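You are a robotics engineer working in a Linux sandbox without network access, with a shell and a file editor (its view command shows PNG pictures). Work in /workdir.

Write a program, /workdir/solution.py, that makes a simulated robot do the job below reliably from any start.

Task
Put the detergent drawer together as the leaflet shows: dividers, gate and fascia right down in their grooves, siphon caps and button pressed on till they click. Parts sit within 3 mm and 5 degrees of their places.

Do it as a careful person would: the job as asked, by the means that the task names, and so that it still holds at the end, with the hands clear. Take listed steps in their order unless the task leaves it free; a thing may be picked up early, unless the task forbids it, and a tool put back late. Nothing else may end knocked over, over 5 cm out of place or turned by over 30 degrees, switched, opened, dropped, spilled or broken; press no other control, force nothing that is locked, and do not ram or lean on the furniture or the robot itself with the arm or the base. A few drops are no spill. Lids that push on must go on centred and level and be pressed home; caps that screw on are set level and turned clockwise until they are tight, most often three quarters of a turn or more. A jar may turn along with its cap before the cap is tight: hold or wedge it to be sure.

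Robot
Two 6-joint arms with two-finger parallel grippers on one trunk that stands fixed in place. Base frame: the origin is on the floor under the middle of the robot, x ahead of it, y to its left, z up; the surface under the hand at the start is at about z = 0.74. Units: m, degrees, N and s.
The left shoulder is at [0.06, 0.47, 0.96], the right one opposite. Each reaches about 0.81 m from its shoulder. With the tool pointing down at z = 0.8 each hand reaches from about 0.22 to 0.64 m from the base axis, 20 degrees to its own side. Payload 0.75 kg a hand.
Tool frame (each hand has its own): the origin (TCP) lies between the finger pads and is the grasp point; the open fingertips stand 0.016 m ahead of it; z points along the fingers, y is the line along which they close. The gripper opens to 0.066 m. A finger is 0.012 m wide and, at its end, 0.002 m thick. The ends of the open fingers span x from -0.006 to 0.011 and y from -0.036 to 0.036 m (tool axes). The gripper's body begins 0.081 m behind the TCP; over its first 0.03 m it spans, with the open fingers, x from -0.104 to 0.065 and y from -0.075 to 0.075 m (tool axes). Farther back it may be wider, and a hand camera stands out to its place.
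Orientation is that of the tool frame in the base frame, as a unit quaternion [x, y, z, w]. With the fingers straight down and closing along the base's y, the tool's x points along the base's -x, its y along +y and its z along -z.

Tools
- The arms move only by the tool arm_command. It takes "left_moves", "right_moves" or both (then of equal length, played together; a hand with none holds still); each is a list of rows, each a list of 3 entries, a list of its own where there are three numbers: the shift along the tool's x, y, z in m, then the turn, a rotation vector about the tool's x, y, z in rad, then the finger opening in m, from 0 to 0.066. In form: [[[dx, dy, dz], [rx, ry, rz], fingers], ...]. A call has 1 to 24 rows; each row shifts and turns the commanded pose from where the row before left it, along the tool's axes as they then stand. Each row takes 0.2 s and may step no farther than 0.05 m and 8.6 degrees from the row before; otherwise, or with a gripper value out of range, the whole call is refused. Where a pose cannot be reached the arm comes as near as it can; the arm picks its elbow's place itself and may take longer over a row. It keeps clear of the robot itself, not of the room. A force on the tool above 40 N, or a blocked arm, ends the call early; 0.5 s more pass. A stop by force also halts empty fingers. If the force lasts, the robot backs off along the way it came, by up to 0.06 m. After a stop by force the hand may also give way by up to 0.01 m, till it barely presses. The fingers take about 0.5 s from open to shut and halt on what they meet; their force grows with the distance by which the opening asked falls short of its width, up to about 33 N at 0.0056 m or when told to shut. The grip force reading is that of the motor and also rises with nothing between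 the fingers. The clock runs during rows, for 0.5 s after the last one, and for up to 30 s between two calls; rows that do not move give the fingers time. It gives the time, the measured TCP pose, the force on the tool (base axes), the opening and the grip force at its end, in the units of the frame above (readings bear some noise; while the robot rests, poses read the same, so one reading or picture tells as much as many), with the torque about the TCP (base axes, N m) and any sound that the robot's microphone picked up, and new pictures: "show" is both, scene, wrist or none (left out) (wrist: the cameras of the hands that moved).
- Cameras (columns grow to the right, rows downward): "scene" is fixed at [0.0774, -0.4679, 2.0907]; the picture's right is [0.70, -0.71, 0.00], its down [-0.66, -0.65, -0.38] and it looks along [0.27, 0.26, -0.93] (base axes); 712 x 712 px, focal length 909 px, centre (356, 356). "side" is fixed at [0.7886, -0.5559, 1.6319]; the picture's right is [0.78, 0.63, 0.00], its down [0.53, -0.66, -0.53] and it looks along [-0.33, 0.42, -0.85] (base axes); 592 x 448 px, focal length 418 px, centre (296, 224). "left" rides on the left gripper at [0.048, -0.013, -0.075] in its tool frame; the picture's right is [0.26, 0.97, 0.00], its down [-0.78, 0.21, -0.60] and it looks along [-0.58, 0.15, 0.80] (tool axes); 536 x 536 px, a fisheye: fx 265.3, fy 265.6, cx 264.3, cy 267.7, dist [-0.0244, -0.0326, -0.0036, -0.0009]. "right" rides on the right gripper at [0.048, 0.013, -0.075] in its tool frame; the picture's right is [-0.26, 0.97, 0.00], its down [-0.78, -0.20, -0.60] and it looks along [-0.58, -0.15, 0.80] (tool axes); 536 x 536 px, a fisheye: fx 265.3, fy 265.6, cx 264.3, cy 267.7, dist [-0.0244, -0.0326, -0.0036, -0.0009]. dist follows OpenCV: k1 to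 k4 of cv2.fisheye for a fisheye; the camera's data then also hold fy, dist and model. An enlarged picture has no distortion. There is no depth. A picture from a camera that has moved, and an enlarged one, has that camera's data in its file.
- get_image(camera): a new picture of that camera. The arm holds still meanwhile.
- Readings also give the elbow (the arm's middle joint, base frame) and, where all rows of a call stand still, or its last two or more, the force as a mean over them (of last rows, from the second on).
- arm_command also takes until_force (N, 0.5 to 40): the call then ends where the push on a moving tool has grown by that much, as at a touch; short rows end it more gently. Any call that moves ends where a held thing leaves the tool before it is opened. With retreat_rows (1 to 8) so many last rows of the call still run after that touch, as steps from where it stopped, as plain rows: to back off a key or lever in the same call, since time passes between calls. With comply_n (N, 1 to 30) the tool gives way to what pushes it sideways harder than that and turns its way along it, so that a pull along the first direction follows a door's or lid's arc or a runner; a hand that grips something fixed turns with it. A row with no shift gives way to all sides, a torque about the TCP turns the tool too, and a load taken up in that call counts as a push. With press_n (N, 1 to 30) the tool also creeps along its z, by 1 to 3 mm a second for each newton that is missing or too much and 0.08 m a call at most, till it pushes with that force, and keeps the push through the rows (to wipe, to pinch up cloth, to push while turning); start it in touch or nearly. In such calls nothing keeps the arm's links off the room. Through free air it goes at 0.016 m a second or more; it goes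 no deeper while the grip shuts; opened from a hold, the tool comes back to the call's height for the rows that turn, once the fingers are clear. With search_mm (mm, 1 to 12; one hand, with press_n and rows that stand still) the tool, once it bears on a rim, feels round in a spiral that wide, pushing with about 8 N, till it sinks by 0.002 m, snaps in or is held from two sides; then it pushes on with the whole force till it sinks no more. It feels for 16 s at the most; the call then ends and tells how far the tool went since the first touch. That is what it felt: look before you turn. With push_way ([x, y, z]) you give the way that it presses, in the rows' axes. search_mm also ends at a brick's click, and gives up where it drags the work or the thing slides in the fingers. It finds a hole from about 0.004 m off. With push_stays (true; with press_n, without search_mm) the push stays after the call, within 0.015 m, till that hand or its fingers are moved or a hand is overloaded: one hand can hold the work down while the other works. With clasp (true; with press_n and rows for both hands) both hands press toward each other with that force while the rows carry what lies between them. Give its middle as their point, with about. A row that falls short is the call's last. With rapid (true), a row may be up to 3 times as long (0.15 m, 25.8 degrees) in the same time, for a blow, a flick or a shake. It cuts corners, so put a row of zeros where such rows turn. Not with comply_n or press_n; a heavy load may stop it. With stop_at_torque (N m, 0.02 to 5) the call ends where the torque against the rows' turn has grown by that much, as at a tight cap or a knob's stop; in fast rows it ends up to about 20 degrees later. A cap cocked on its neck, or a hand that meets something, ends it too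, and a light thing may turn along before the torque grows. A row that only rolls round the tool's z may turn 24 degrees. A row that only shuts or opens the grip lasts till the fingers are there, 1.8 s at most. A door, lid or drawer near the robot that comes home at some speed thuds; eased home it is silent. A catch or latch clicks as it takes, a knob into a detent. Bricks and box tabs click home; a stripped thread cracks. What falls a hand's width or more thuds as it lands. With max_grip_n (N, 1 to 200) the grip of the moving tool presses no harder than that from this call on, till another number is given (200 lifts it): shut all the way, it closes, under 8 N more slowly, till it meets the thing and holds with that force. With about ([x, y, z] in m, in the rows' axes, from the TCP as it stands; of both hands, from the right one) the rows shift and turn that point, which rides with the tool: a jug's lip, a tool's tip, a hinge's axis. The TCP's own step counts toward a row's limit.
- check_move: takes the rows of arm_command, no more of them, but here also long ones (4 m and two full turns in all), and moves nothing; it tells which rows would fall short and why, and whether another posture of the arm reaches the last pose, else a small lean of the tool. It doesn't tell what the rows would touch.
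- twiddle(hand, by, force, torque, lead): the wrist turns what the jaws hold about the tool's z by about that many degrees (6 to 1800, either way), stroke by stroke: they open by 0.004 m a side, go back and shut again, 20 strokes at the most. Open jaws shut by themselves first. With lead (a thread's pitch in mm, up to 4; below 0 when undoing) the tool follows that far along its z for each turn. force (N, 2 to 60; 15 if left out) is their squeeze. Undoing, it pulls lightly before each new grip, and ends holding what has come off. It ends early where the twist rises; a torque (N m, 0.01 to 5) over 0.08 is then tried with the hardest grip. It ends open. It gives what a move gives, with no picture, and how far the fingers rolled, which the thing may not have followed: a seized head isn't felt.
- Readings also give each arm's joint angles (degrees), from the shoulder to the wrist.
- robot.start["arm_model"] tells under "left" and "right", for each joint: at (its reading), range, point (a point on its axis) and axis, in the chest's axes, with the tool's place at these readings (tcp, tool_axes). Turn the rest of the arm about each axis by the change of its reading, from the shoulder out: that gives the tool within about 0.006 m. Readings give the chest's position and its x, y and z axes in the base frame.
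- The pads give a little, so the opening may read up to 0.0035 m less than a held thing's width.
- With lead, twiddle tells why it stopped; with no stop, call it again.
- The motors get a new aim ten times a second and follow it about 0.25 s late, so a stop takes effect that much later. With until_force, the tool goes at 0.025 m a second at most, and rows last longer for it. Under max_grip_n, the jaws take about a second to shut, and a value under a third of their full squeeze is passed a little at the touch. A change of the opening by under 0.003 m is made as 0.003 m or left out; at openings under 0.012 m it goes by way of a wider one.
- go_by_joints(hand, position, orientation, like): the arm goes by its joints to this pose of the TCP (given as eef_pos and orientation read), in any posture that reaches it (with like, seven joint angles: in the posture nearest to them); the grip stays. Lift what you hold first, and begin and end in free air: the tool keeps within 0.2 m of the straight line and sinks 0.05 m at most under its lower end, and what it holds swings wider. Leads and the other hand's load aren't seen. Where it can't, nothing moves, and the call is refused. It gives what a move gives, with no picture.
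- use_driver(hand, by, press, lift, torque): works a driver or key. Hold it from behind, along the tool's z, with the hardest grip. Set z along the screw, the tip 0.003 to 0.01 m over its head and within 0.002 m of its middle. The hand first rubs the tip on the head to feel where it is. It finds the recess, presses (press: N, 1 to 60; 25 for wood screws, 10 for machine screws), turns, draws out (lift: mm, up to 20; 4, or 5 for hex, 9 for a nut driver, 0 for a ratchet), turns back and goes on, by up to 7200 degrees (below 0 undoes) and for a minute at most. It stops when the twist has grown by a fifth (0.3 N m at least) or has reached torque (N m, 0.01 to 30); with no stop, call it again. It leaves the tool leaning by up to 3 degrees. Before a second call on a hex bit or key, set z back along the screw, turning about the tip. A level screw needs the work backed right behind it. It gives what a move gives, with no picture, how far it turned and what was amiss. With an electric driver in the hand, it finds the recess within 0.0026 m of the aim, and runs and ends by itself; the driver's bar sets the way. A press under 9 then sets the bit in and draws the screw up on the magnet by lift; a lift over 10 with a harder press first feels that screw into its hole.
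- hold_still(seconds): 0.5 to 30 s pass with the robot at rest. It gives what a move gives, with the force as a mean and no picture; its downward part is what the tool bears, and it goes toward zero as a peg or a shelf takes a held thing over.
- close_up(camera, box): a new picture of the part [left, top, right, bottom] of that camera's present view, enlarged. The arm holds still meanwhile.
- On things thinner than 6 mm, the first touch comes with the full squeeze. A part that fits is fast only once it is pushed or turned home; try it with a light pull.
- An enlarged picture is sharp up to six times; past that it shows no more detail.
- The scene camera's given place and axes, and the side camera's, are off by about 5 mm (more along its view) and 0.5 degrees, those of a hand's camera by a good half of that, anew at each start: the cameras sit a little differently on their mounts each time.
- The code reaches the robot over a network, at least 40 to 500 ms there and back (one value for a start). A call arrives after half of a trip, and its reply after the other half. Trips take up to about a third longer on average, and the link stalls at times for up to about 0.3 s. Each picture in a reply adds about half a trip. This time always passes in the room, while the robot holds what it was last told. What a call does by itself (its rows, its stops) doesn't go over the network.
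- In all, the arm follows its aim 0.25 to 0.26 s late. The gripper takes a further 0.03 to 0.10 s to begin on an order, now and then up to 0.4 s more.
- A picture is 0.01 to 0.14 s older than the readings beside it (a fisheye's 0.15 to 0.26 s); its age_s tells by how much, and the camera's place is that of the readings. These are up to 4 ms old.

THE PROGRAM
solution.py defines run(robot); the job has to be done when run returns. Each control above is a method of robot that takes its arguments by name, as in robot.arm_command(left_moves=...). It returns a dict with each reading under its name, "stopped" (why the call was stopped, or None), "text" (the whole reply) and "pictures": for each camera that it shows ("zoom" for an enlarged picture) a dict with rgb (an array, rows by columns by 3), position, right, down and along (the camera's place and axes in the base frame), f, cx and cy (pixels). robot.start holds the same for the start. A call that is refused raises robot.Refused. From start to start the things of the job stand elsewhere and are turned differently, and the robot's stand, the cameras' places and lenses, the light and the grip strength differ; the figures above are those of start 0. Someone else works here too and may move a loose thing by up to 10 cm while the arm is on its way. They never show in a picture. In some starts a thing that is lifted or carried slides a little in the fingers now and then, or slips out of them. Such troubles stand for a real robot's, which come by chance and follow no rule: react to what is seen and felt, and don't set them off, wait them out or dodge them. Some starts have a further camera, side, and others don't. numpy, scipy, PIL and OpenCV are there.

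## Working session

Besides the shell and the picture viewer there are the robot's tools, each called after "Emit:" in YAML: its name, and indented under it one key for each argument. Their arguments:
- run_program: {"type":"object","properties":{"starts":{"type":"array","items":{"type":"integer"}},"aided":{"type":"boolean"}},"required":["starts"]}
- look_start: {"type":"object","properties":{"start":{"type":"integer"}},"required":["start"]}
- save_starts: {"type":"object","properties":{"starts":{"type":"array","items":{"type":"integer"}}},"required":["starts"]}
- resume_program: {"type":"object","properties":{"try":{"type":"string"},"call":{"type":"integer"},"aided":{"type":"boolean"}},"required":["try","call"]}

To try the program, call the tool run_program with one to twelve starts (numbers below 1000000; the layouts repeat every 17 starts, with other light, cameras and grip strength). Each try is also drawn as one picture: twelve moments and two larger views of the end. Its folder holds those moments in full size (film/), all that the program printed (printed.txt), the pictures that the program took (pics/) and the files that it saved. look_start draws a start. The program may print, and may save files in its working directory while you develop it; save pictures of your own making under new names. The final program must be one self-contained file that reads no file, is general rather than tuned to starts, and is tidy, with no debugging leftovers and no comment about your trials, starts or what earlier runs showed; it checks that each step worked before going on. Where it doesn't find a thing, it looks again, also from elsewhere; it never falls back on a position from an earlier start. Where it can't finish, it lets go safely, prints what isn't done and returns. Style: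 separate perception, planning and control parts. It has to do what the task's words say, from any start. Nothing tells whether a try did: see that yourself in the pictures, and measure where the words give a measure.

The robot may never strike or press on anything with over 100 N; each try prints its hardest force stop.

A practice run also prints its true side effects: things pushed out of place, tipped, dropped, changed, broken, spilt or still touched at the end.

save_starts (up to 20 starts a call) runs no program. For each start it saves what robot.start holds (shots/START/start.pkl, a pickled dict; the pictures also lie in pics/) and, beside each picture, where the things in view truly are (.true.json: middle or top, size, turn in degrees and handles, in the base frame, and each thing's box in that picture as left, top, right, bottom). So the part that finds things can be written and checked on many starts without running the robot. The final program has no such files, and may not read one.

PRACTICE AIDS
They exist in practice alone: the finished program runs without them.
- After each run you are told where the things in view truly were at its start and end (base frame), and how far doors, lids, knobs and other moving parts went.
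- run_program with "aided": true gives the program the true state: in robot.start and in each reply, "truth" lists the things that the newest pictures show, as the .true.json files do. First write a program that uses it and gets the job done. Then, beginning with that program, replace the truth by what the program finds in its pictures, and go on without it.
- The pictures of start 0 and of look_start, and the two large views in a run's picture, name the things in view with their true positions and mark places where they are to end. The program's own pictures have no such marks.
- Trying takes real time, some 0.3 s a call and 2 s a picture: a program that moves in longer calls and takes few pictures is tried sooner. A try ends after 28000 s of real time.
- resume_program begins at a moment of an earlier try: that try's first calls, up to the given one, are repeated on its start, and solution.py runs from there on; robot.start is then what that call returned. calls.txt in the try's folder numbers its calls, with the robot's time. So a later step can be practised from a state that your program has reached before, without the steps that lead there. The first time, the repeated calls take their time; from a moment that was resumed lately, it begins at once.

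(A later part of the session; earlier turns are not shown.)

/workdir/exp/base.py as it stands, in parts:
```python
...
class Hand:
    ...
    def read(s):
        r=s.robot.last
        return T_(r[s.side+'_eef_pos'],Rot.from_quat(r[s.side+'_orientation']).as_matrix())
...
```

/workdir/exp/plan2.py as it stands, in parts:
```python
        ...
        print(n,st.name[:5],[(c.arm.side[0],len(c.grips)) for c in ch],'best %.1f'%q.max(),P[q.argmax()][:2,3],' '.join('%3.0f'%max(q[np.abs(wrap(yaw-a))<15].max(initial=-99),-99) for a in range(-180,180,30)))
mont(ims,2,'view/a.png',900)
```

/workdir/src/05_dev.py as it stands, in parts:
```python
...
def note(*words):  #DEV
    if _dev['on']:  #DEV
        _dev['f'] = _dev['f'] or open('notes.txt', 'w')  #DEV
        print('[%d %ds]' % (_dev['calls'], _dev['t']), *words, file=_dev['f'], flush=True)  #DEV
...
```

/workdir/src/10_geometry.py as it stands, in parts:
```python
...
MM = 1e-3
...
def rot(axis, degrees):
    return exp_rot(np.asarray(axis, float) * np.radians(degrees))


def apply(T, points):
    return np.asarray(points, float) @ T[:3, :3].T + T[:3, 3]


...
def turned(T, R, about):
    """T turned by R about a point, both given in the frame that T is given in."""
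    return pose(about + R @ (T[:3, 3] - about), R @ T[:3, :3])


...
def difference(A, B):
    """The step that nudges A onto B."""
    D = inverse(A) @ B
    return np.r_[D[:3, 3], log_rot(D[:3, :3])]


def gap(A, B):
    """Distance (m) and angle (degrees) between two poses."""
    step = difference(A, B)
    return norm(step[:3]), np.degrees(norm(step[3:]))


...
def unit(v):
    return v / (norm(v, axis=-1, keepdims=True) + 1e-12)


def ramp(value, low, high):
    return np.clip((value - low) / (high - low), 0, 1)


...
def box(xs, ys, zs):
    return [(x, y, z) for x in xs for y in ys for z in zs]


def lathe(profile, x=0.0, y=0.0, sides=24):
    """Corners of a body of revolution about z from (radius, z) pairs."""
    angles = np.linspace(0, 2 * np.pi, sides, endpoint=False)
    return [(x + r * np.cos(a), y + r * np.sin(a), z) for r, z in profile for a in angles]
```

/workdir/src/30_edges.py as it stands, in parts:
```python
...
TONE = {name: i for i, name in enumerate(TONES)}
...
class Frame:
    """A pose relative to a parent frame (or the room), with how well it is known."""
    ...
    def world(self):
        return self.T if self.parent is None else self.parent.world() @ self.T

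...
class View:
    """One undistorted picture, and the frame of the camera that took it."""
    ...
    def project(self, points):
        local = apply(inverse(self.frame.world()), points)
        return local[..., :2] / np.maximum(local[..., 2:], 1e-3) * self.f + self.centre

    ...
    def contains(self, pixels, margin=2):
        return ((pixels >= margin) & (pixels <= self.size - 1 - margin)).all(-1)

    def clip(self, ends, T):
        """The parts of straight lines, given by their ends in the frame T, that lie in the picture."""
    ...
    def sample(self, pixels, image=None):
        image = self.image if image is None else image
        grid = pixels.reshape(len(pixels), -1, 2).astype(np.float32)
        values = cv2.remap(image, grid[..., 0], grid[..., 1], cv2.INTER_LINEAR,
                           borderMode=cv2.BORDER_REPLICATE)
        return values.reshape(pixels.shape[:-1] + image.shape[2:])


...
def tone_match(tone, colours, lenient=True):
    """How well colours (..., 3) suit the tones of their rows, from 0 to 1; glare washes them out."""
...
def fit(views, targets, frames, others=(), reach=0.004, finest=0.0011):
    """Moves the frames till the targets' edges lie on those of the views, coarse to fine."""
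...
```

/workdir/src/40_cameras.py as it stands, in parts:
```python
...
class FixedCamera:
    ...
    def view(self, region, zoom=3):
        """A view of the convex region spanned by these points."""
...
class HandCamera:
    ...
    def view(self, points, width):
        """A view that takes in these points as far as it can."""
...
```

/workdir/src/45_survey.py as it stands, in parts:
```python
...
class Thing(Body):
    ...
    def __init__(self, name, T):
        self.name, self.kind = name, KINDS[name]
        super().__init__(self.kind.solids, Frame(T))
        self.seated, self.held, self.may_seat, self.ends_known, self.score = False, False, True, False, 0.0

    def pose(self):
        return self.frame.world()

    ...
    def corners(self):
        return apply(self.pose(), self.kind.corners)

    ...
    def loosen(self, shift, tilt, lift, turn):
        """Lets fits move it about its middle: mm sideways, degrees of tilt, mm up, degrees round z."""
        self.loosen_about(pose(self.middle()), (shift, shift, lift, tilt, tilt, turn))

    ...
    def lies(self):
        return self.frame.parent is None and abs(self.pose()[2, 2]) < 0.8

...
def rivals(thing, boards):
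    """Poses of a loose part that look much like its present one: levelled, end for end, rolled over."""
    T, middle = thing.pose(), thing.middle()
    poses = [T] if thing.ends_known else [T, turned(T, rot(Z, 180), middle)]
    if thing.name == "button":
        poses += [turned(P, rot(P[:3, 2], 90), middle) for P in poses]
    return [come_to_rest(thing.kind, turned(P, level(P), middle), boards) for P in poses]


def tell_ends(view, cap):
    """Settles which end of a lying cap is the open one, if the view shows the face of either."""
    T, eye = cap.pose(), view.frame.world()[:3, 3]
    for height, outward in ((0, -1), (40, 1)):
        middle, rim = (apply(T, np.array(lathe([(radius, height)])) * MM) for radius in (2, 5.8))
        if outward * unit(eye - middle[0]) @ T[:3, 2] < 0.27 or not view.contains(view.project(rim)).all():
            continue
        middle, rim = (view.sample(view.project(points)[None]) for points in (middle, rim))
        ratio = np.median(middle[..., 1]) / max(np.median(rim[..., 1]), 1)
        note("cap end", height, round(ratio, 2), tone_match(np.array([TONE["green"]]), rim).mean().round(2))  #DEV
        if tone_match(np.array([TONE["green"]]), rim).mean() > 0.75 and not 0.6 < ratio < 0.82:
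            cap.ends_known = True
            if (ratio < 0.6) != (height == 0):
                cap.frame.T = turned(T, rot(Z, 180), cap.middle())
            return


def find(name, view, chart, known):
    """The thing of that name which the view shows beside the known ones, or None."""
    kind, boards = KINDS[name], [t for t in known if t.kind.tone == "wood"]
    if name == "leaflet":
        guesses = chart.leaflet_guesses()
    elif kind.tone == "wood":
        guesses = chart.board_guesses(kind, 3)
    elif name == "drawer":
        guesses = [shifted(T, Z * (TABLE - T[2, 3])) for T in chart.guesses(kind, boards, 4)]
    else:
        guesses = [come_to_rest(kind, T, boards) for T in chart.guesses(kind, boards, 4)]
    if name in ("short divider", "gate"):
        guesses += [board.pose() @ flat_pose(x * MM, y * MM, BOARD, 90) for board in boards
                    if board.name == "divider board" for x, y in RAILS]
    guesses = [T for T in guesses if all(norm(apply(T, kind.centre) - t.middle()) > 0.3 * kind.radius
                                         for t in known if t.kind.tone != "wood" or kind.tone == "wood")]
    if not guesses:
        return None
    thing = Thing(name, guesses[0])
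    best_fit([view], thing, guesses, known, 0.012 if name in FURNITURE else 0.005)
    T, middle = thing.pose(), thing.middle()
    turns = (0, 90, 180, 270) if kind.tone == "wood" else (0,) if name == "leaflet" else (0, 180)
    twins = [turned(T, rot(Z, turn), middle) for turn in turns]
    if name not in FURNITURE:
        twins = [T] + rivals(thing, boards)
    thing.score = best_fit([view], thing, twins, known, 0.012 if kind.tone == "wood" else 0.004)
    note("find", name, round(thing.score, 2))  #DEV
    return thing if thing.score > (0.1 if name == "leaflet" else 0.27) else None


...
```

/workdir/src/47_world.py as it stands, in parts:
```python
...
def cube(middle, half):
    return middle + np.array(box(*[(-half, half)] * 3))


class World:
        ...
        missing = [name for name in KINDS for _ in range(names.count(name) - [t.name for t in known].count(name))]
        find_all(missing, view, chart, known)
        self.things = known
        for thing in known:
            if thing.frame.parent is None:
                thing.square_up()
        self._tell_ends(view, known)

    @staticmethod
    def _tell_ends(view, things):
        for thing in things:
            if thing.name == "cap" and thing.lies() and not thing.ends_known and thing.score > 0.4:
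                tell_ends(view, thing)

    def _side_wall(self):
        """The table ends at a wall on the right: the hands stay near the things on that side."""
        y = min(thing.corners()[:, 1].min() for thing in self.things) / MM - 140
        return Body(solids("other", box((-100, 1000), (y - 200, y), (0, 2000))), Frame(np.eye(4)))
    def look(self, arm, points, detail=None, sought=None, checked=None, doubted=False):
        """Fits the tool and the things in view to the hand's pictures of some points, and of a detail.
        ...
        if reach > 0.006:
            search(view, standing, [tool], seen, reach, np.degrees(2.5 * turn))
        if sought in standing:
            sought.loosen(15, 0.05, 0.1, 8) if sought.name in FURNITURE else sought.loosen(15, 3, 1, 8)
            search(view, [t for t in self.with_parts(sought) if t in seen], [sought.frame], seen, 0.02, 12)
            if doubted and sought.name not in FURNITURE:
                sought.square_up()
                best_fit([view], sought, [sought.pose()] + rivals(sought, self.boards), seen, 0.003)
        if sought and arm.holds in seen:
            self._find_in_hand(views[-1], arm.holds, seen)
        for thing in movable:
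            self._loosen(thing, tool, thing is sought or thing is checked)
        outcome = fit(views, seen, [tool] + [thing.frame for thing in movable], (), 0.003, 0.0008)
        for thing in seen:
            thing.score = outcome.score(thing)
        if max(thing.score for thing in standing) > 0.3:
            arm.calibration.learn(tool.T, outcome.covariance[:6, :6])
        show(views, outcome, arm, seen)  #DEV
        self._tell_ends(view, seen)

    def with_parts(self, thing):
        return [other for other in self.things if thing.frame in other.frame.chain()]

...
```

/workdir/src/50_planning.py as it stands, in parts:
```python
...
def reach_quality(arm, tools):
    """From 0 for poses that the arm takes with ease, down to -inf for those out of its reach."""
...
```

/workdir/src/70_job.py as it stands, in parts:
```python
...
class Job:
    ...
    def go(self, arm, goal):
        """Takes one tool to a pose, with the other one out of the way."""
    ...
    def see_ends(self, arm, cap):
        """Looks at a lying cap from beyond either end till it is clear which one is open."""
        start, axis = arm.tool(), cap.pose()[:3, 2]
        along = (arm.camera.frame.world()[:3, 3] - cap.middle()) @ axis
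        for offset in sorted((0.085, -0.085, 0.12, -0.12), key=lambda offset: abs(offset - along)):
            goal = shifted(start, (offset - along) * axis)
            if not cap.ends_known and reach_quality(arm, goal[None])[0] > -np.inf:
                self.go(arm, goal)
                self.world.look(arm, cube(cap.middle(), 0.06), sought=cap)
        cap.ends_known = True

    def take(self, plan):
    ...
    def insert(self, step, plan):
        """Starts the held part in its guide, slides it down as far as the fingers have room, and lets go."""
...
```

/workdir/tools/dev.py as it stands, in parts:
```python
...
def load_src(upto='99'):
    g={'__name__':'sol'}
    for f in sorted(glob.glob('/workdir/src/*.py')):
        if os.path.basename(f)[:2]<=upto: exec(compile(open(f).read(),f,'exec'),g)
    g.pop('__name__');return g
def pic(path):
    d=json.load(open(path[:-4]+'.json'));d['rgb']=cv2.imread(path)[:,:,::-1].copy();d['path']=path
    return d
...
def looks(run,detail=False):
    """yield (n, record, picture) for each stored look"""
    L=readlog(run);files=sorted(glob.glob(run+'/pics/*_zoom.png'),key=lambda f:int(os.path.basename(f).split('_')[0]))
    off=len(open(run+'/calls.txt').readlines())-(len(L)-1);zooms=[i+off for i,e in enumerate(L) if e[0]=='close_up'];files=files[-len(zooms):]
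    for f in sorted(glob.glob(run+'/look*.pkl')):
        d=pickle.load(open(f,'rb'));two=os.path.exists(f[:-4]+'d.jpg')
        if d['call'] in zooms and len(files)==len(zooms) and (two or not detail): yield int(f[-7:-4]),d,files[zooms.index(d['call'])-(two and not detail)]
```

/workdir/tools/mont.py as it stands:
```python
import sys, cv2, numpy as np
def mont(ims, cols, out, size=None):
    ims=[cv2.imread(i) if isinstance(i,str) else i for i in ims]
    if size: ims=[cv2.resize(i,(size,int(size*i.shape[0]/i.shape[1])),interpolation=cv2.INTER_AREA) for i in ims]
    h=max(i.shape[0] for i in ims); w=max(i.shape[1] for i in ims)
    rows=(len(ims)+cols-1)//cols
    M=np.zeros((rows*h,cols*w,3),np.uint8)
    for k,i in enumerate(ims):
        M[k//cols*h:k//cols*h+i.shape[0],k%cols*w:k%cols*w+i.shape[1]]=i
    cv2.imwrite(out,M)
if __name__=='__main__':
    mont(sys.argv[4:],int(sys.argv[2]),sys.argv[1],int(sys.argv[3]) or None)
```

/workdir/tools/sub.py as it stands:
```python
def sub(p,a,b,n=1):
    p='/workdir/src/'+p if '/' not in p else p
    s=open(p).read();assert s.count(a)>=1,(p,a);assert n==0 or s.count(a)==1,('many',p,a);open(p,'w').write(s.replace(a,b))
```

```bash
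cd /workdir && grep -v "  aim\|find\| look \|in hand" runs/030_start17/notes.txt | cut -c1-190
```

```text
[5 4s] mount left 0.97 [-0.29 -1.   -3.91 -0.34  0.09 -0.06]
[11 15s] mount right 0.96 [ 1.66  2.18  4.73  0.07 -0.14 -0.03]
[19 20s] survey [('drawer', np.float64(0.74)), ('siphon board', np.float64(0.56)), ('divider board', np.float64(0.49)), ('leaflet', np.float64(0.52)), ('cover', np.float64(0.62)), ('gate', n
[19 20s] checkpoint surveyed
[19 20s] next long divider -1.1 -1.1 best -1.1
[23 44s] cap end 40 0.9 0.51
[23 44s] take long divider right -1.04 lean 4.0 [16.8  0.  42. ] 0.003 0.013000000000000001
[32 61s] gripped [-0.92  1.24 -0.96] 0.002
[35 64s] cap end 40 0.95 0.94
[37 73s] checkpoint hover
[38 73s] cap end 40 0.85 0.49
[38 73s] rel [-19.75  -0.75  30.86 -19.64  -0.77  37.89] 2.6
[40 76s] cap end 40 0.89 0.59
[40 76s] rel [-5.81 -0.06  6.5  -5.72 -0.08 13.06] 0.8
[43 81s] cap end 40 0.87 0.68
[43 81s] rel [-5.69 -0.64  2.05 -5.56 -0.02  9.78] 1.7
[45 84s] cap end 40 0.9 0.65
[45 84s] rel [-4.26  0.15  1.63 -4.13  0.23  9.45] 0.8
[47 87s] cap end 40 0.94 0.85
[47 87s] rel [ 2.2   0.64 -9.34  2.34 -0.11 -1.34] 1.3
[49 89s] rel [  1.89   0.37 -11.24   2.08  -0.19  -1.92] 2.6
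[51 93s] rel [  0.64   0.26 -42.26   0.64  -0.07 -43.72] 24.7
[51 93s] down 0.0005 [2.7 1.3 1.2]
[53 98s] checkpoint released
[54 98s] off seat long divider 0.57 [ 0.14 -0.06 -0.14] 0.22558163941524806
[54 98s] checkpoint done long divider
[54 98s] next short divider None -inf best -1.3
[57 109s] slide to [ 0.44 -0.02] -1.5887902299401377 11
[57 109s] take drawer right -11.71 lean 0.0 [-72.2 -56.5  46. ] 0.003 0.013000000000000001
[64 121s] gripped [0.28 0.6  0.41] 0.0026
[70 135s] slid to [ 0.44 -0.02] -2.000048734457568
[70 135s] next short divider -1.3 -1.3 best -1.3
[74 148s] take short divider left -1.18 lean 15.0 [ 0.89  0.   42.49] 0.003 0.013000000000000001
[84 170s] gripped [ 0.21 -0.7  -0.2 ] 0.002
[88 179s] checkpoint hover
[89 179s] rel [ 0.02 24.95 25.03  0.67 24.72 29.95] 2.2
[91 183s] rel [ 2.49 10.05  7.47  2.52  9.85 12.02] 4.2
[93 185s] rel [-0.8   4.35  2.26 -0.7   4.14  6.97] 1.3
[97 193s] rel [0.02 5.03 3.48 0.29 4.83 8.09] 0.5
[99 196s] rel [ 0.49 -0.4  -7.96  0.62 -0.66 -2.73] 3.1
[101 200s] rel [  0.21   0.01 -43.53   0.12   0.01 -43.8 ] 33.1
[101 200s] down 0.0005 [-0.5  0.1 -0.9]
[103 205s] checkpoint released
[104 205s] off seat short divider 0.48 [-0.04  0.03 -0.05] 0.15649558194212598
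[104 205s] checkpoint done short divider
[104 205s] next short divider -2.3 -2.3 best -1.3
[108 215s] take short divider left -2.7 lean 31.0 [ 1.08 -0.   42.46] 0.003 0.013000000000000001
[118 237s] gripped [ 0.88 -0.14 -1.06] 0.002
[121 240s] next short divider None -inf best -1.0
[126 262s] slide to [ 0.43 -0.09] 77.94513563544211 10
[126 262s] take drawer right -7.0 lean 0.0 [-113.5  -30.8   46. ] 0.003 0.013000000000000001
[134 276s] gripped [-0.46 -0.26  0.94] 0.0026
[140 288s] slid to [ 0.43 -0.09] 76.09283063354
[140 288s] next short divider -1.1 -1.1 best -0.8
[143 301s] checkpoint hover
[144 301s] rel [ 0.49 25.2  26.27  0.45 24.97 31.21] 1.5
[146 305s] rel [-1.16  8.92  6.31 -0.83  8.7  11.19] 1.9
[149 310s] rel [0.74 5.23 2.71 0.48 5.   7.58] 1.2
[151 312s] rel [-1.18  4.47  2.57 -0.78  4.26  7.29] 2.0
[153 315s] rel [0.76 4.62 3.03 0.38 4.39 7.86] 1.3
[155 318s] rel [-0.03 -1.68 -7.35 -0.49 -1.89 -2.72] 1.5
[157 322s] rel [  0.11  -1.18 -42.95   0.1   -1.18 -42.94] 31.4
[157 322s] down 0.0005 [-0.2  1.3  0.6]
[159 327s] checkpoint released
[160 327s] off seat short divider 0.55 [ 0.03  0.02 -0.08] 0.04680133021761797
[160 327s] checkpoint done short divider
[160 327s] next gate -5.8 -5.7 best -1.4
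[164 342s] slide to [ 0.46 -0.06] -173.63926041372017 12
[164 342s] take drawer right -7.42 lean 0.0 [16.8 56.5 46. ] 0.003 0.013000000000000001
[173 359s] gripped [-0.23 -0.71  0.45] 0.0026
[179 373s] slid to [ 0.47 -0.06] -175.07368616700796
[179 373s] next gate -2.6 -2.6 best -1.7
[184 388s] take gate left -3.36 lean 37.0 [ 2.04  0.   49.26] 0.003 0.013000000000000001
[193 408s] gripped [0.88 0.38 0.37] 0.0022
[198 420s] checkpoint hover
[199 420s] rel [ -4.1  -22.83  26.91  -4.62 -22.62  31.67] 7.7
[201 423s] rel [-0.33 -9.74  6.56 -0.48 -9.52 11.39] 1.8
[203 426s] rel [-0.12 -4.44  2.85 -0.05 -4.22  7.59] 0.4
[205 429s] rel [-0.62  1.92 -7.35 -0.14  2.12 -2.69] 1.3
[207 434s] rel [ -0.22   1.29 -44.42  -0.82   1.3  -44.4 ] 32.4
[207 434s] down 0.0005 [ 5.3 -5.1 -0.8]
[209 438s] checkpoint released
[210 438s] off seat gate 0.34 [ 0.    0.07 -0.28] -0.09740490223697192
[210 438s] checkpoint done gate
[210 438s] next cap -3.3 -3.6 best -3.3
[214 452s] take cap right -3.3 lean 37.0 [ 7.02  0.   37.92] 0.016 0.013000000000000001
[223 468s] gripped [-0.55 -0.14  0.87] 0.015
[228 481s] checkpoint hover
[230 481s] rel [-1.68  0.85 31.62 -1.68  0.85 31.62] 2.4
[233 485s] rel [0.45 0.75 6.04 0.45 0.75 6.04] 1.1
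[237 490s] rel [-0.93 -0.81  3.99 -0.93 -0.81  3.99] 1.3
[241 496s] rel [-0.59 -0.16  4.61 -0.59 -0.16  4.61] 0.8
[244 499s] rel [-0.24 -0.68 -7.62 -0.24 -0.68 -7.62] 1.0
[247 503s] rel [ -0.98  -0.27 -24.05  -0.98  -0.27 -24.05] 1.4
[247 503s] down 0.0025 [-2.2 -2.   1.8]
[249 509s] checkpoint released
[250 509s] off seat cap 0.46 [ 0.02 -0.21  1.39] 1.4351816447954746
[254 518s] off seat cap 0.26 [-0.12 -0.08  2.28] 2.3139355062859277
[258 527s] SOUND ['heard: snap']
[258 527s] pressed 9 6.0 [ 2.16  2.21 -5.92] [-1.02 -0.76  9.29]
[262 532s] off seat cap 0.14 [-0.07 -0.05 -1.19] -1.170102693246117
[262 532s] checkpoint done cap
[262 532s] next cap -4.5 -4.5 best -4.5
[266 543s] take cap right -4.06 lean 32.0 [ 8.13 -0.   36.92] 0.016 0.013000000000000001
[273 555s] gripped [ 0.05 -0.58  0.57] 0.0152
[278 568s] checkpoint hover
[280 568s] rel [ 0.22  1.42 32.3   0.22  1.42 32.3 ] 2.0
[283 572s] rel [-1.54  0.17  8.31 -1.54  0.17  8.31] 2.2
[287 578s] rel [0.25 0.4  2.76 0.25 0.4  2.76] 0.6
[290 581s] rel [ 0.01 -0.09 -6.85  0.01 -0.09 -6.85] 0.1
[293 585s] rel [  2.8   -0.4  -19.18   2.8   -0.4  -19.18] 4.0
[293 585s] down 0.008428027207097233 [-3.  -2.3  2.9]
[295 590s] checkpoint released
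[296 590s] off seat cap 0.57 [-0.25 -0.11  1.33] 1.36946761227475
[300 600s] off seat cap 0.3 [-0.18 -0.11  1.45] 1.4858004520868937
[304 609s] SOUND ['heard: snap']
[304 609s] pressed 9 0.0 [ 0.62  1.38 -5.5 ] [-0.67 -0.61 10.19]
[308 614s] off seat cap 0.3 [-0.1  -0.05  0.35] 0.37724365082745376
[308 614s] checkpoint done cap
[308 614s] next cover -2.0 -2.0 best -2.0
[313 631s] take cover right -1.98 lean 30.0 [ 8.17 -0.   24.56] 0.0056 0.013000000000000001
[321 645s] gripped [ 0.69 -0.59  0.57] 0.005
[325 654s] STOPPED right stopped in row 18 (right hand): the held thing left the tool; the commanded pose is now the measured one [-1.2 -0.5  0.2] []
[325 654s] TROUBLE the right arm was stopped: stopped in row 18 (right hand): the held thing left the tool; the commanded pose is now the measured one
[325 654s] checkpoint trouble
[336 664s] survey [('drawer', np.float64(0.8)), ('gate', 0.0), ('cap', 0.0), ('cap', 0.0), ('long divider', 0.0), ('short divider', 0.0), ('short divider', 0.0), ('siphon board', np.float64(
[336 664s] next cover -2.2 -2.2 best -2.2
[339 680s] take cover right -2.0 lean 30.0 [ 8.17 -0.   24.56] 0.0056 0.013000000000000001
[348 696s] gripped [-0.42  0.05  0.3 ] 0.005
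[352 705s] checkpoint hover
[353 705s] rel [ 2.57 -5.64 35.32  2.59 -3.58 34.86] 5.1
[355 709s] rel [0.22 0.92 9.15 0.22 0.72 9.23] 0.8
[357 712s] rel [-0.1   0.34  2.98 -0.1   0.05  2.55] 0.3
[359 714s] rel [ 0.35  0.07 -2.92  0.36  0.01 -3.94] 0.4
[361 717s] rel [-0.11 -0.12 -3.56 -0.1  -0.02 -5.01] 0.1
[361 717s] down 0.0005 [-1.5 -3.   0.7]
[363 722s] checkpoint released
[364 722s] off seat cover 0.74 [0.04 0.02 2.41] 3.7046964377930798
[367 729s] off seat cover 0.75 [-0.77 -0.53 -0.28] -0.1481416945535302
[371 738s] pressed 6 0.0 [ 1.12  0.56 -4.86] [-1.52 -1.34  7.81]
[375 743s] off seat cover 0.75 [-0.57 -0.38 -0.27] -0.09454873645140666
[375 743s] checkpoint done cover
[375 743s] next button -6.5 -6.5 best -6.4
[378 751s] take button right -6.89 lean 40.0 [-16.03   0.    26.99] 0.022 0.008
[385 763s] gripped [0.09 0.13 0.03] 0.021
[390 774s] checkpoint hover
[392 774s] rel [ 1.46  0.41 33.57  1.46  0.41 33.57] 2.1
[395 778s] rel [ 1.01 -1.25 10.1   1.01 -1.25 10.1 ] 1.8
[398 782s] rel [-0.3   0.09  2.45 -0.3   0.09  2.45] 0.4
[401 785s] rel [-2.85 -1.24 -0.02 -2.85 -1.24 -0.02] 4.1
[404 788s] rel [-3.01 -1.21 -0.08 -3.01 -1.21 -0.08] 4.3
[408 793s] rel [ 1.81 -2.44 33.88  1.81 -2.44 33.88] 3.5
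[411 797s] rel [ 2.12 -0.56  8.73  2.12 -0.56  8.73] 0.6
[418 809s] rel [0.31 0.13 2.13 0.31 0.13 2.13] 2.0
[422 815s] rel [ 2.03 -1.05  3.54  2.03 -1.05  3.54] 0.9
[425 818s] rel [ 3.3  -0.3  -5.87  3.3  -0.3  -5.87] 2.3
[428 821s] rel [ 8.82 -1.29 -6.48  8.82 -1.29 -6.48] 10.2
[428 821s] down 0.0025 [-1.8 -5.5  4.9]
[430 826s] checkpoint released
[431 826s] off seat button 0.31 [0.01 0.62 1.69] 1.8723967111972661
[435 836s] off seat button 0.5 [-0.22  0.34  3.24] 3.3623234151966415
[439 845s] SOUND ['heard: snap']
[439 845s] pressed 9 0.0 [ 1.94  2.54 -4.1 ] [-0.72 -1.03  9.67]
[443 850s] off seat button 0.5 [-0.3   0.29  2.1 ] 2.2609067760397186
[443 850s] checkpoint done button
[443 850s] next fascia None -inf best -1.5
[446 857s] slide to [ 0.44 -0.1 ] -93.87813771302118 9
[446 857s] take drawer right -1.93 lean 0.0 [ 72.2 -56.5  46. ] 0.003 0.013000000000000001
[453 869s] gripped [ 0.27  0.49 -0.17] 0.0026
[459 882s] slid to [ 0.44 -0.11] -95.2682121467199
[459 882s] next fascia -2.0 -2.0 best -1.5
[463 895s] take fascia left -1.92 lean 23.0 [-6.   -6.03 69.24] 0.012 0.013000000000000001
[473 920s] gripped [-0.83  1.24  0.12] 0.0114
[479 937s] checkpoint hover
[480 937s] rel [-6.99 13.38 30.53 -7.99 13.61 38.09] 3.5
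[482 940s] rel [-1.6   4.16  7.42 -2.27  4.41 15.21] 1.2
[489 955s] rel [-1.17  2.12  2.35 -1.26  2.33  9.61] 0.7
[491 958s] rel [0.24 2.51 1.52 2.46 2.59 5.24] 7.5
[494 963s] rel [-5.68 16.33 36.   -5.93 16.53 43.02] 5.6
[496 967s] rel [-2.48  8.76 10.25 -2.02  8.97 17.52] 3.4
[504 984s] rel [-1.31  3.92  2.68 -2.28  4.12  9.66] 1.8
[506 987s] rel [-1.35  3.51  3.29 -2.03  3.67  9.66] 1.1
[508 990s] rel [2.51 3.05 0.62 1.74 3.15 5.52] 10.5
[511 995s] rel [-5.74 16.82 32.49 -6.11 17.   39.06] 5.1
[513 999s] rel [ 0.05  4.22 11.63  0.32  4.37 17.82] 6.9
[518 1009s] rel [-0.63  1.45  2.75 -0.46  1.61  9.04] 0.7
[520 1012s] rel [-0.76 -2.28 -8.37 -1.33 -2.13 -2.41] 9.3
[522 1017s] rel [ -0.56   0.92 -43.57  -0.92   0.93 -42.03] 30.8
[522 1017s] down 0.0005 [ 0.8 -0.5  1.2]
[524 1022s] checkpoint released
[525 1022s] off seat fascia 0.54 [-0.51 -0.03  6.91] 7.0762996138478
[528 1028s] off seat fascia 0.56 [-0.3   0.46  4.09] 4.547202740803773
[532 1037s] pressed 6 12.0 [ 1.   -2.83 -7.83] [ 0.87 -1.28  6.97]
[536 1042s] off seat fascia 0.56 [-1.39  0.72 -3.13] -2.5649162610793863
[536 1042s] checkpoint done fascia
[545 1052s] survey [('drawer', np.float64(0.73)), ('gate', np.float64(0.24)), ('cap', 0.0), ('cap', 0.0), ('long divider', np.float64(0.34)), ('short divider', np.float64(0.18)), ('short div
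```

```bash
cd /workdir && cat > /tmp/ed.py <<'E'
import sys;sys.path.insert(0,'tools')
from sub import sub
s=open('src/45_survey.py').read()
a=s.index('def tell_ends(');b=s.index('def find(name')
s=s[:a]+'''def depth_of_shade(view, T, height):
    """How bright the middle of a cap's end face is, as a share of its rim; None if the view hides it."""
    centre = apply(T, Z * height * MM)
    scale = view.f / norm(centre - view.frame.world()[:3, 3])
    shifts = np.array(box(*[np.arange(-1.5, 1.6, 0.5)] * 2, (0,)))[:, None, :2] * MM * scale
    middle, rim = (view.project(apply(T, np.array(lathe([(radius, height)])) * MM)) + shifts for radius in (2.2, 6.4))
    if not view.contains(rim).all():
        return None
    middle, rim = view.sample(middle), view.sample(rim)
    green = tone_match(np.full(len(rim), TONE["green"]), rim).mean(1) > 0.75
    ratios = np.median(middle[..., 1], 1) / np.maximum(np.percentile(rim[..., 1], 25, axis=1), 1)
    return ratios[green].min() if green.sum() > 3 else None


def tell_ends(view, cap):
    """Weighs which end of a lying cap is the open one, if the view shows the face of either."""
    T, eye = cap.pose(), view.frame.world()[:3, 3]
    for height, outward in ((0, -1), (40, 1)):
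        sight = eye - apply(T, Z * height * MM)
        facing = outward * unit(sight) @ T[:3, 2]
        ratio = depth_of_shade(view, T, height) if facing > 0.27 else None
        if ratio is not None:
            sharpness = ramp(facing * view.f / norm(sight) * MM, 0, 3)
            cap.certainty += outward * (2 * ramp(ratio, 0.5, 0.9) - 1) * sharpness ** 2
            note("cap end", height, round(ratio, 2), round(facing, 2), round(sharpness, 2), round(cap.certainty, 2))  #DEV
    if cap.certainty < 0:
        cap.frame.T, cap.certainty = turned(T, rot(Z, 180), cap.middle()), -cap.certainty


'''+s[b:]
s=s.replace("self.seated, self.held, self.may_seat, self.ends_known, self.score = False, False, True, False, 0.0",
 "self.seated, self.held, self.may_seat, self.certainty, self.score = False, False, True, 0.0, 0.0")
s=s.replace("poses = [T] if thing.ends_known else","poses = [T] if thing.certainty > 0.02 else")
open('src/45_survey.py','w').write(s)
sub('47_world.py','thing.lies() and not thing.ends_known and thing.score > 0.4','thing.lies() and thing.score > 0.4')
sub('47_world.py','        self._tell_ends(view, seen)\n','        self._tell_ends(views[-1], seen)\n')
sub('47_world.py','''        if sought and arm.holds in seen:
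''','''        if self.drawer in standing:
            self._try_lengthwise(view, seen)
        if sought and arm.holds in seen:
''')
sub('47_world.py','''    @staticmethod
    def _find_in_hand(''','''    def _try_lengthwise(self, view, others):
        """The drawer's long edges fit wherever it stands along its length: tries it at several places."""
        drawer = self.drawer
        bodies = [thing for thing in self.with_parts(drawer) if thing in others]
        T, tried = drawer.frame.T, []
        for shift in sorted(np.arange(-15, 16, 3), key=abs):
            drawer.frame.T = T @ pose(shift * MM * X)
            drawer.loosen(2, 0.05, 0.1, 0.5)
            outcome = fit([view], bodies, [drawer.frame], others, 0.002, 0.002)
            merit = sum(map(outcome.merit, bodies))
            tried.append((merit - 0.1 * abs(shift), drawer.frame.T) if shift else (merit + 2, T))
        drawer.frame.T = max(tried, key=lambda rival: rival[0])[1]
        if gap(T, drawer.frame.T)[0] > 0.001: note("lengthwise", difference(T, drawer.frame.T)[0] / MM, np.array([m for m, _ in tried]))  #DEV

    @staticmethod
    def _find_in_hand(''')
sub('70_job.py','''            if not cap.ends_known and reach_quality(arm, goal[None])[0] > -np.inf:
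                self.go(arm, goal)
                self.world.look(arm, cube(cap.middle(), 0.06), sought=cap)
        cap.ends_known = True
''','''            if cap.certainty < 0.8 and reach_quality(arm, goal[None])[0] > -np.inf:
                self.go(arm, goal)
                self.world.look(arm, cube(cap.middle(), 0.06), cap.corners(), sought=cap)
''')
E
python3 /tmp/ed.py && grep -n ends_known src/*; cat > exp/capend.py <<'E'
import sys;sys.path.insert(0,'tools')
from dev import *
globals().update(load_src('47'))
tiles=[]
for run in sys.argv[1:]:
  for n,d,f in looks(run):
    v=View(pic(f),Frame(d['camera']));eye=d['camera'][:3,3]
    for name,T,h,s in d['things']:
        if name!='cap' or s or h or abs(T[2,2])>0.5: continue
        for z,sg in((0,-1),(0.04,1)):
            c=apply(T,(0,0,z));fac=unit(eye-c)@T[:3,2]*sg;u=v.project(c)
            if fac>0.27 and v.contains(u,20):
                q=depth_of_shade(v,T,z*1000)
                r=0.016*v.f/norm(eye-c)
                im=cv2.warpAffine(v.rgb[:,:,::-1],np.array([[50/r,0,50-u[0]*50/r],[0,50/r,50-u[1]*50/r]]),(100,100),flags=cv2.INTER_CUBIC)
                im=np.clip(im*1.5,0,255).astype(np.uint8)
                cv2.putText(im,'%d z%d f%.2f'%(n,z*1000,fac),(2,10),0,.38,(255,255,255),1);cv2.putText(im,'%s s%.1f'%(q and '%.2f'%q,fac*r/16),(2,96),0,.42,(255,255,255),1);tiles.append((q or 2,im))
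tiles=[t for _,t in sorted(tiles,key=lambda t:t[0])]
while len(tiles)%14: tiles.append(tiles[0]*0)
cv2.imwrite('view/a.png',np.vstack([np.hstack(tiles[i:i+14]) for i in range(0,len(tiles),14)]))
E
rm -f view/a.png; python3 exp/capend.py runs/030_start*
```

```text
(no output)
```

View /workdir/view/a.png

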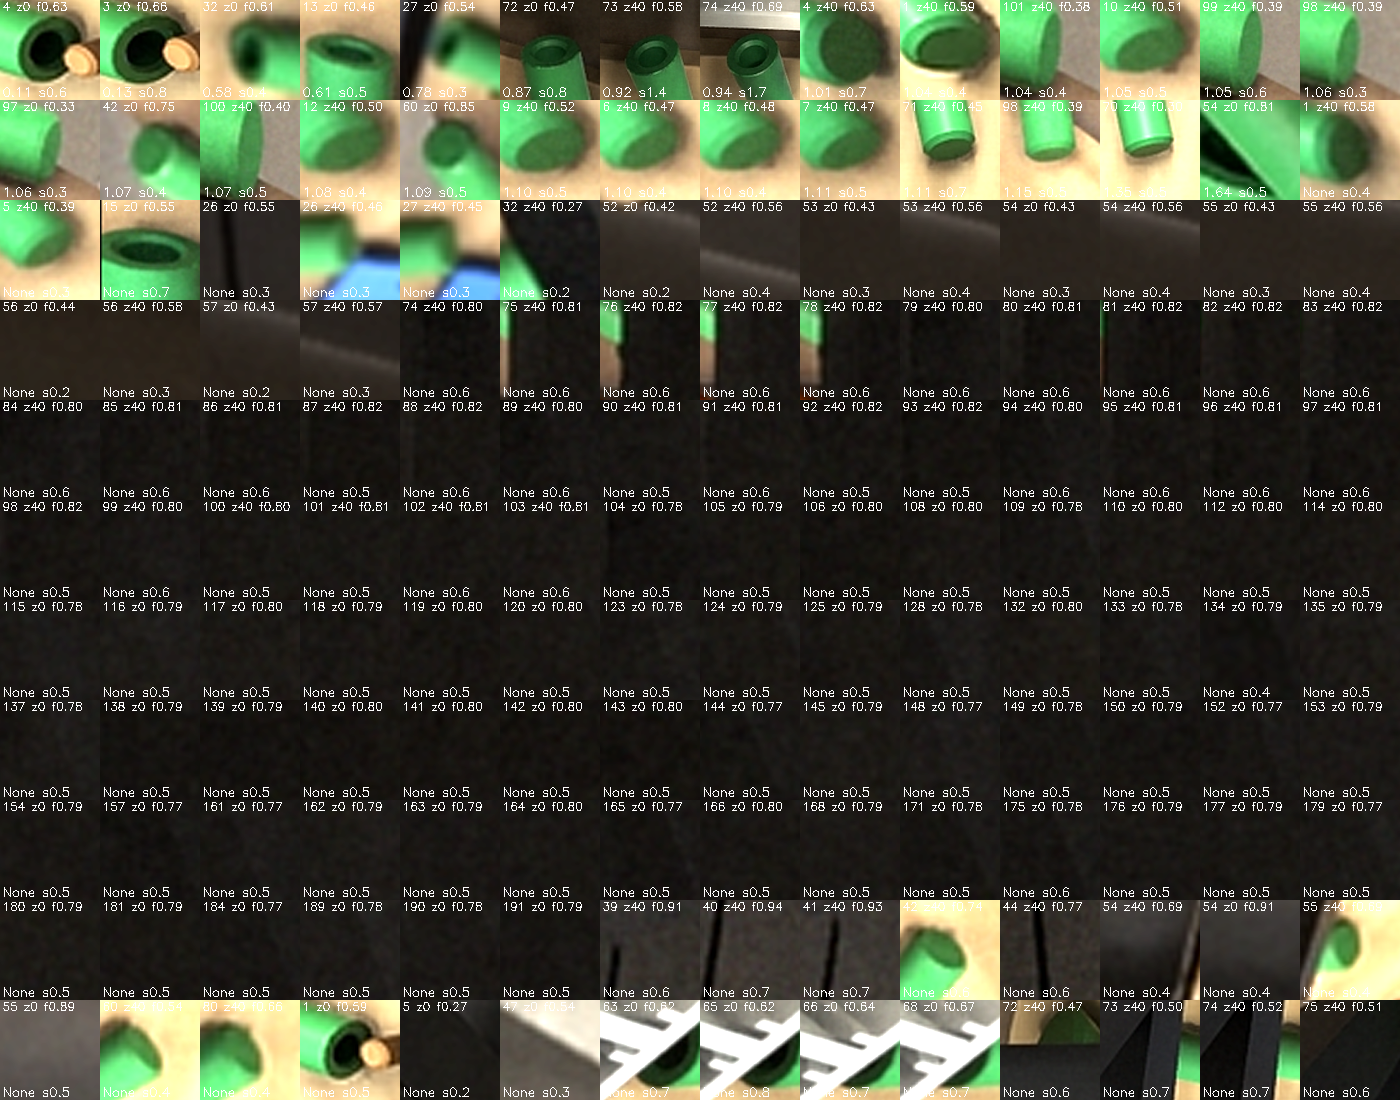

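```bash
cd /workdir && cat > /tmp/ed.py <<'E'
s=open('src/45_survey.py').read()
a=s.index('def depth_of_shade(');b=s.index('def tell_ends(')
s=s[:a]+'''def evenness(view, T, height):
    """The darkest of a cap's end face as a share of its brightest; None if the view hides it."""
    scale = view.f / norm(apply(T, Z * height * MM) - view.frame.world()[:3, 3])
    shifts = np.array(box(*[np.linspace(-1.5, 1.5, 13)] * 2, (0,)))[:, None, :2] * MM * scale
    face = np.array(lathe([(radius, height) for radius in (1.5, 3, 4, 4.6, 5.2, 5.8)])) * MM
    pixels = view.project(apply(T, face)) + shifts
    colours = view.sample(pixels)
    green = (tone_match(np.full(len(colours), TONE["green"]), colours[:, -24:]).mean(1) > 0.75) & view.contains(pixels).all(1)
    dark, bright = np.percentile(colours[..., 1] + 1, (8, 92), axis=1)
    return (dark / bright)[green].max() if green.sum() > 20 else None


'''+s[b:]
s=s.replace("ratio = depth_of_shade(","ratio = evenness(")
open('src/45_survey.py','w').write(s)
E
python3 /tmp/ed.py; sed -i 's/depth_of_shade/evenness/; s/;tiles.append((q or 2,im))/;q and tiles.append((q,im))/' exp/capend.py; rm -f view/a.png; python3 exp/capend.py runs/030_start* runs/02[4-9]*
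```

```text
Traceback (most recent call last):
  File "/workdir/exp/capend.py", line 6, in <module>
    for n,d,f in looks(run):
                 ~~~~~^^^^^
  File "/workdir/tools/dev.py", line 32, in looks
    L=readlog(run);files=sorted(glob.glob(run+'/pics/*_zoom.png'),key=lambda f:int(os.path.basename(f).split('_')[0]))
  File "/workdir/tools/dev.py", line 24, in readlog
    out=[];f=open(run+'/log.pkl','rb')
             ~~~~^^^^^^^^^^^^^^^^^^^^^
FileNotFoundError: [Errno 2] No such file or directory: 'runs/024_start8/log.pkl'
```

View /workdir/view/a.png

```text
The path /workdir/view/a.png does not exist. Please provide a valid path.
```

```bash
cd /workdir && rm -f view/a.png; python3 exp/capend.py runs/030_start* runs/02[5-9]*
```

```text
(no output)
```

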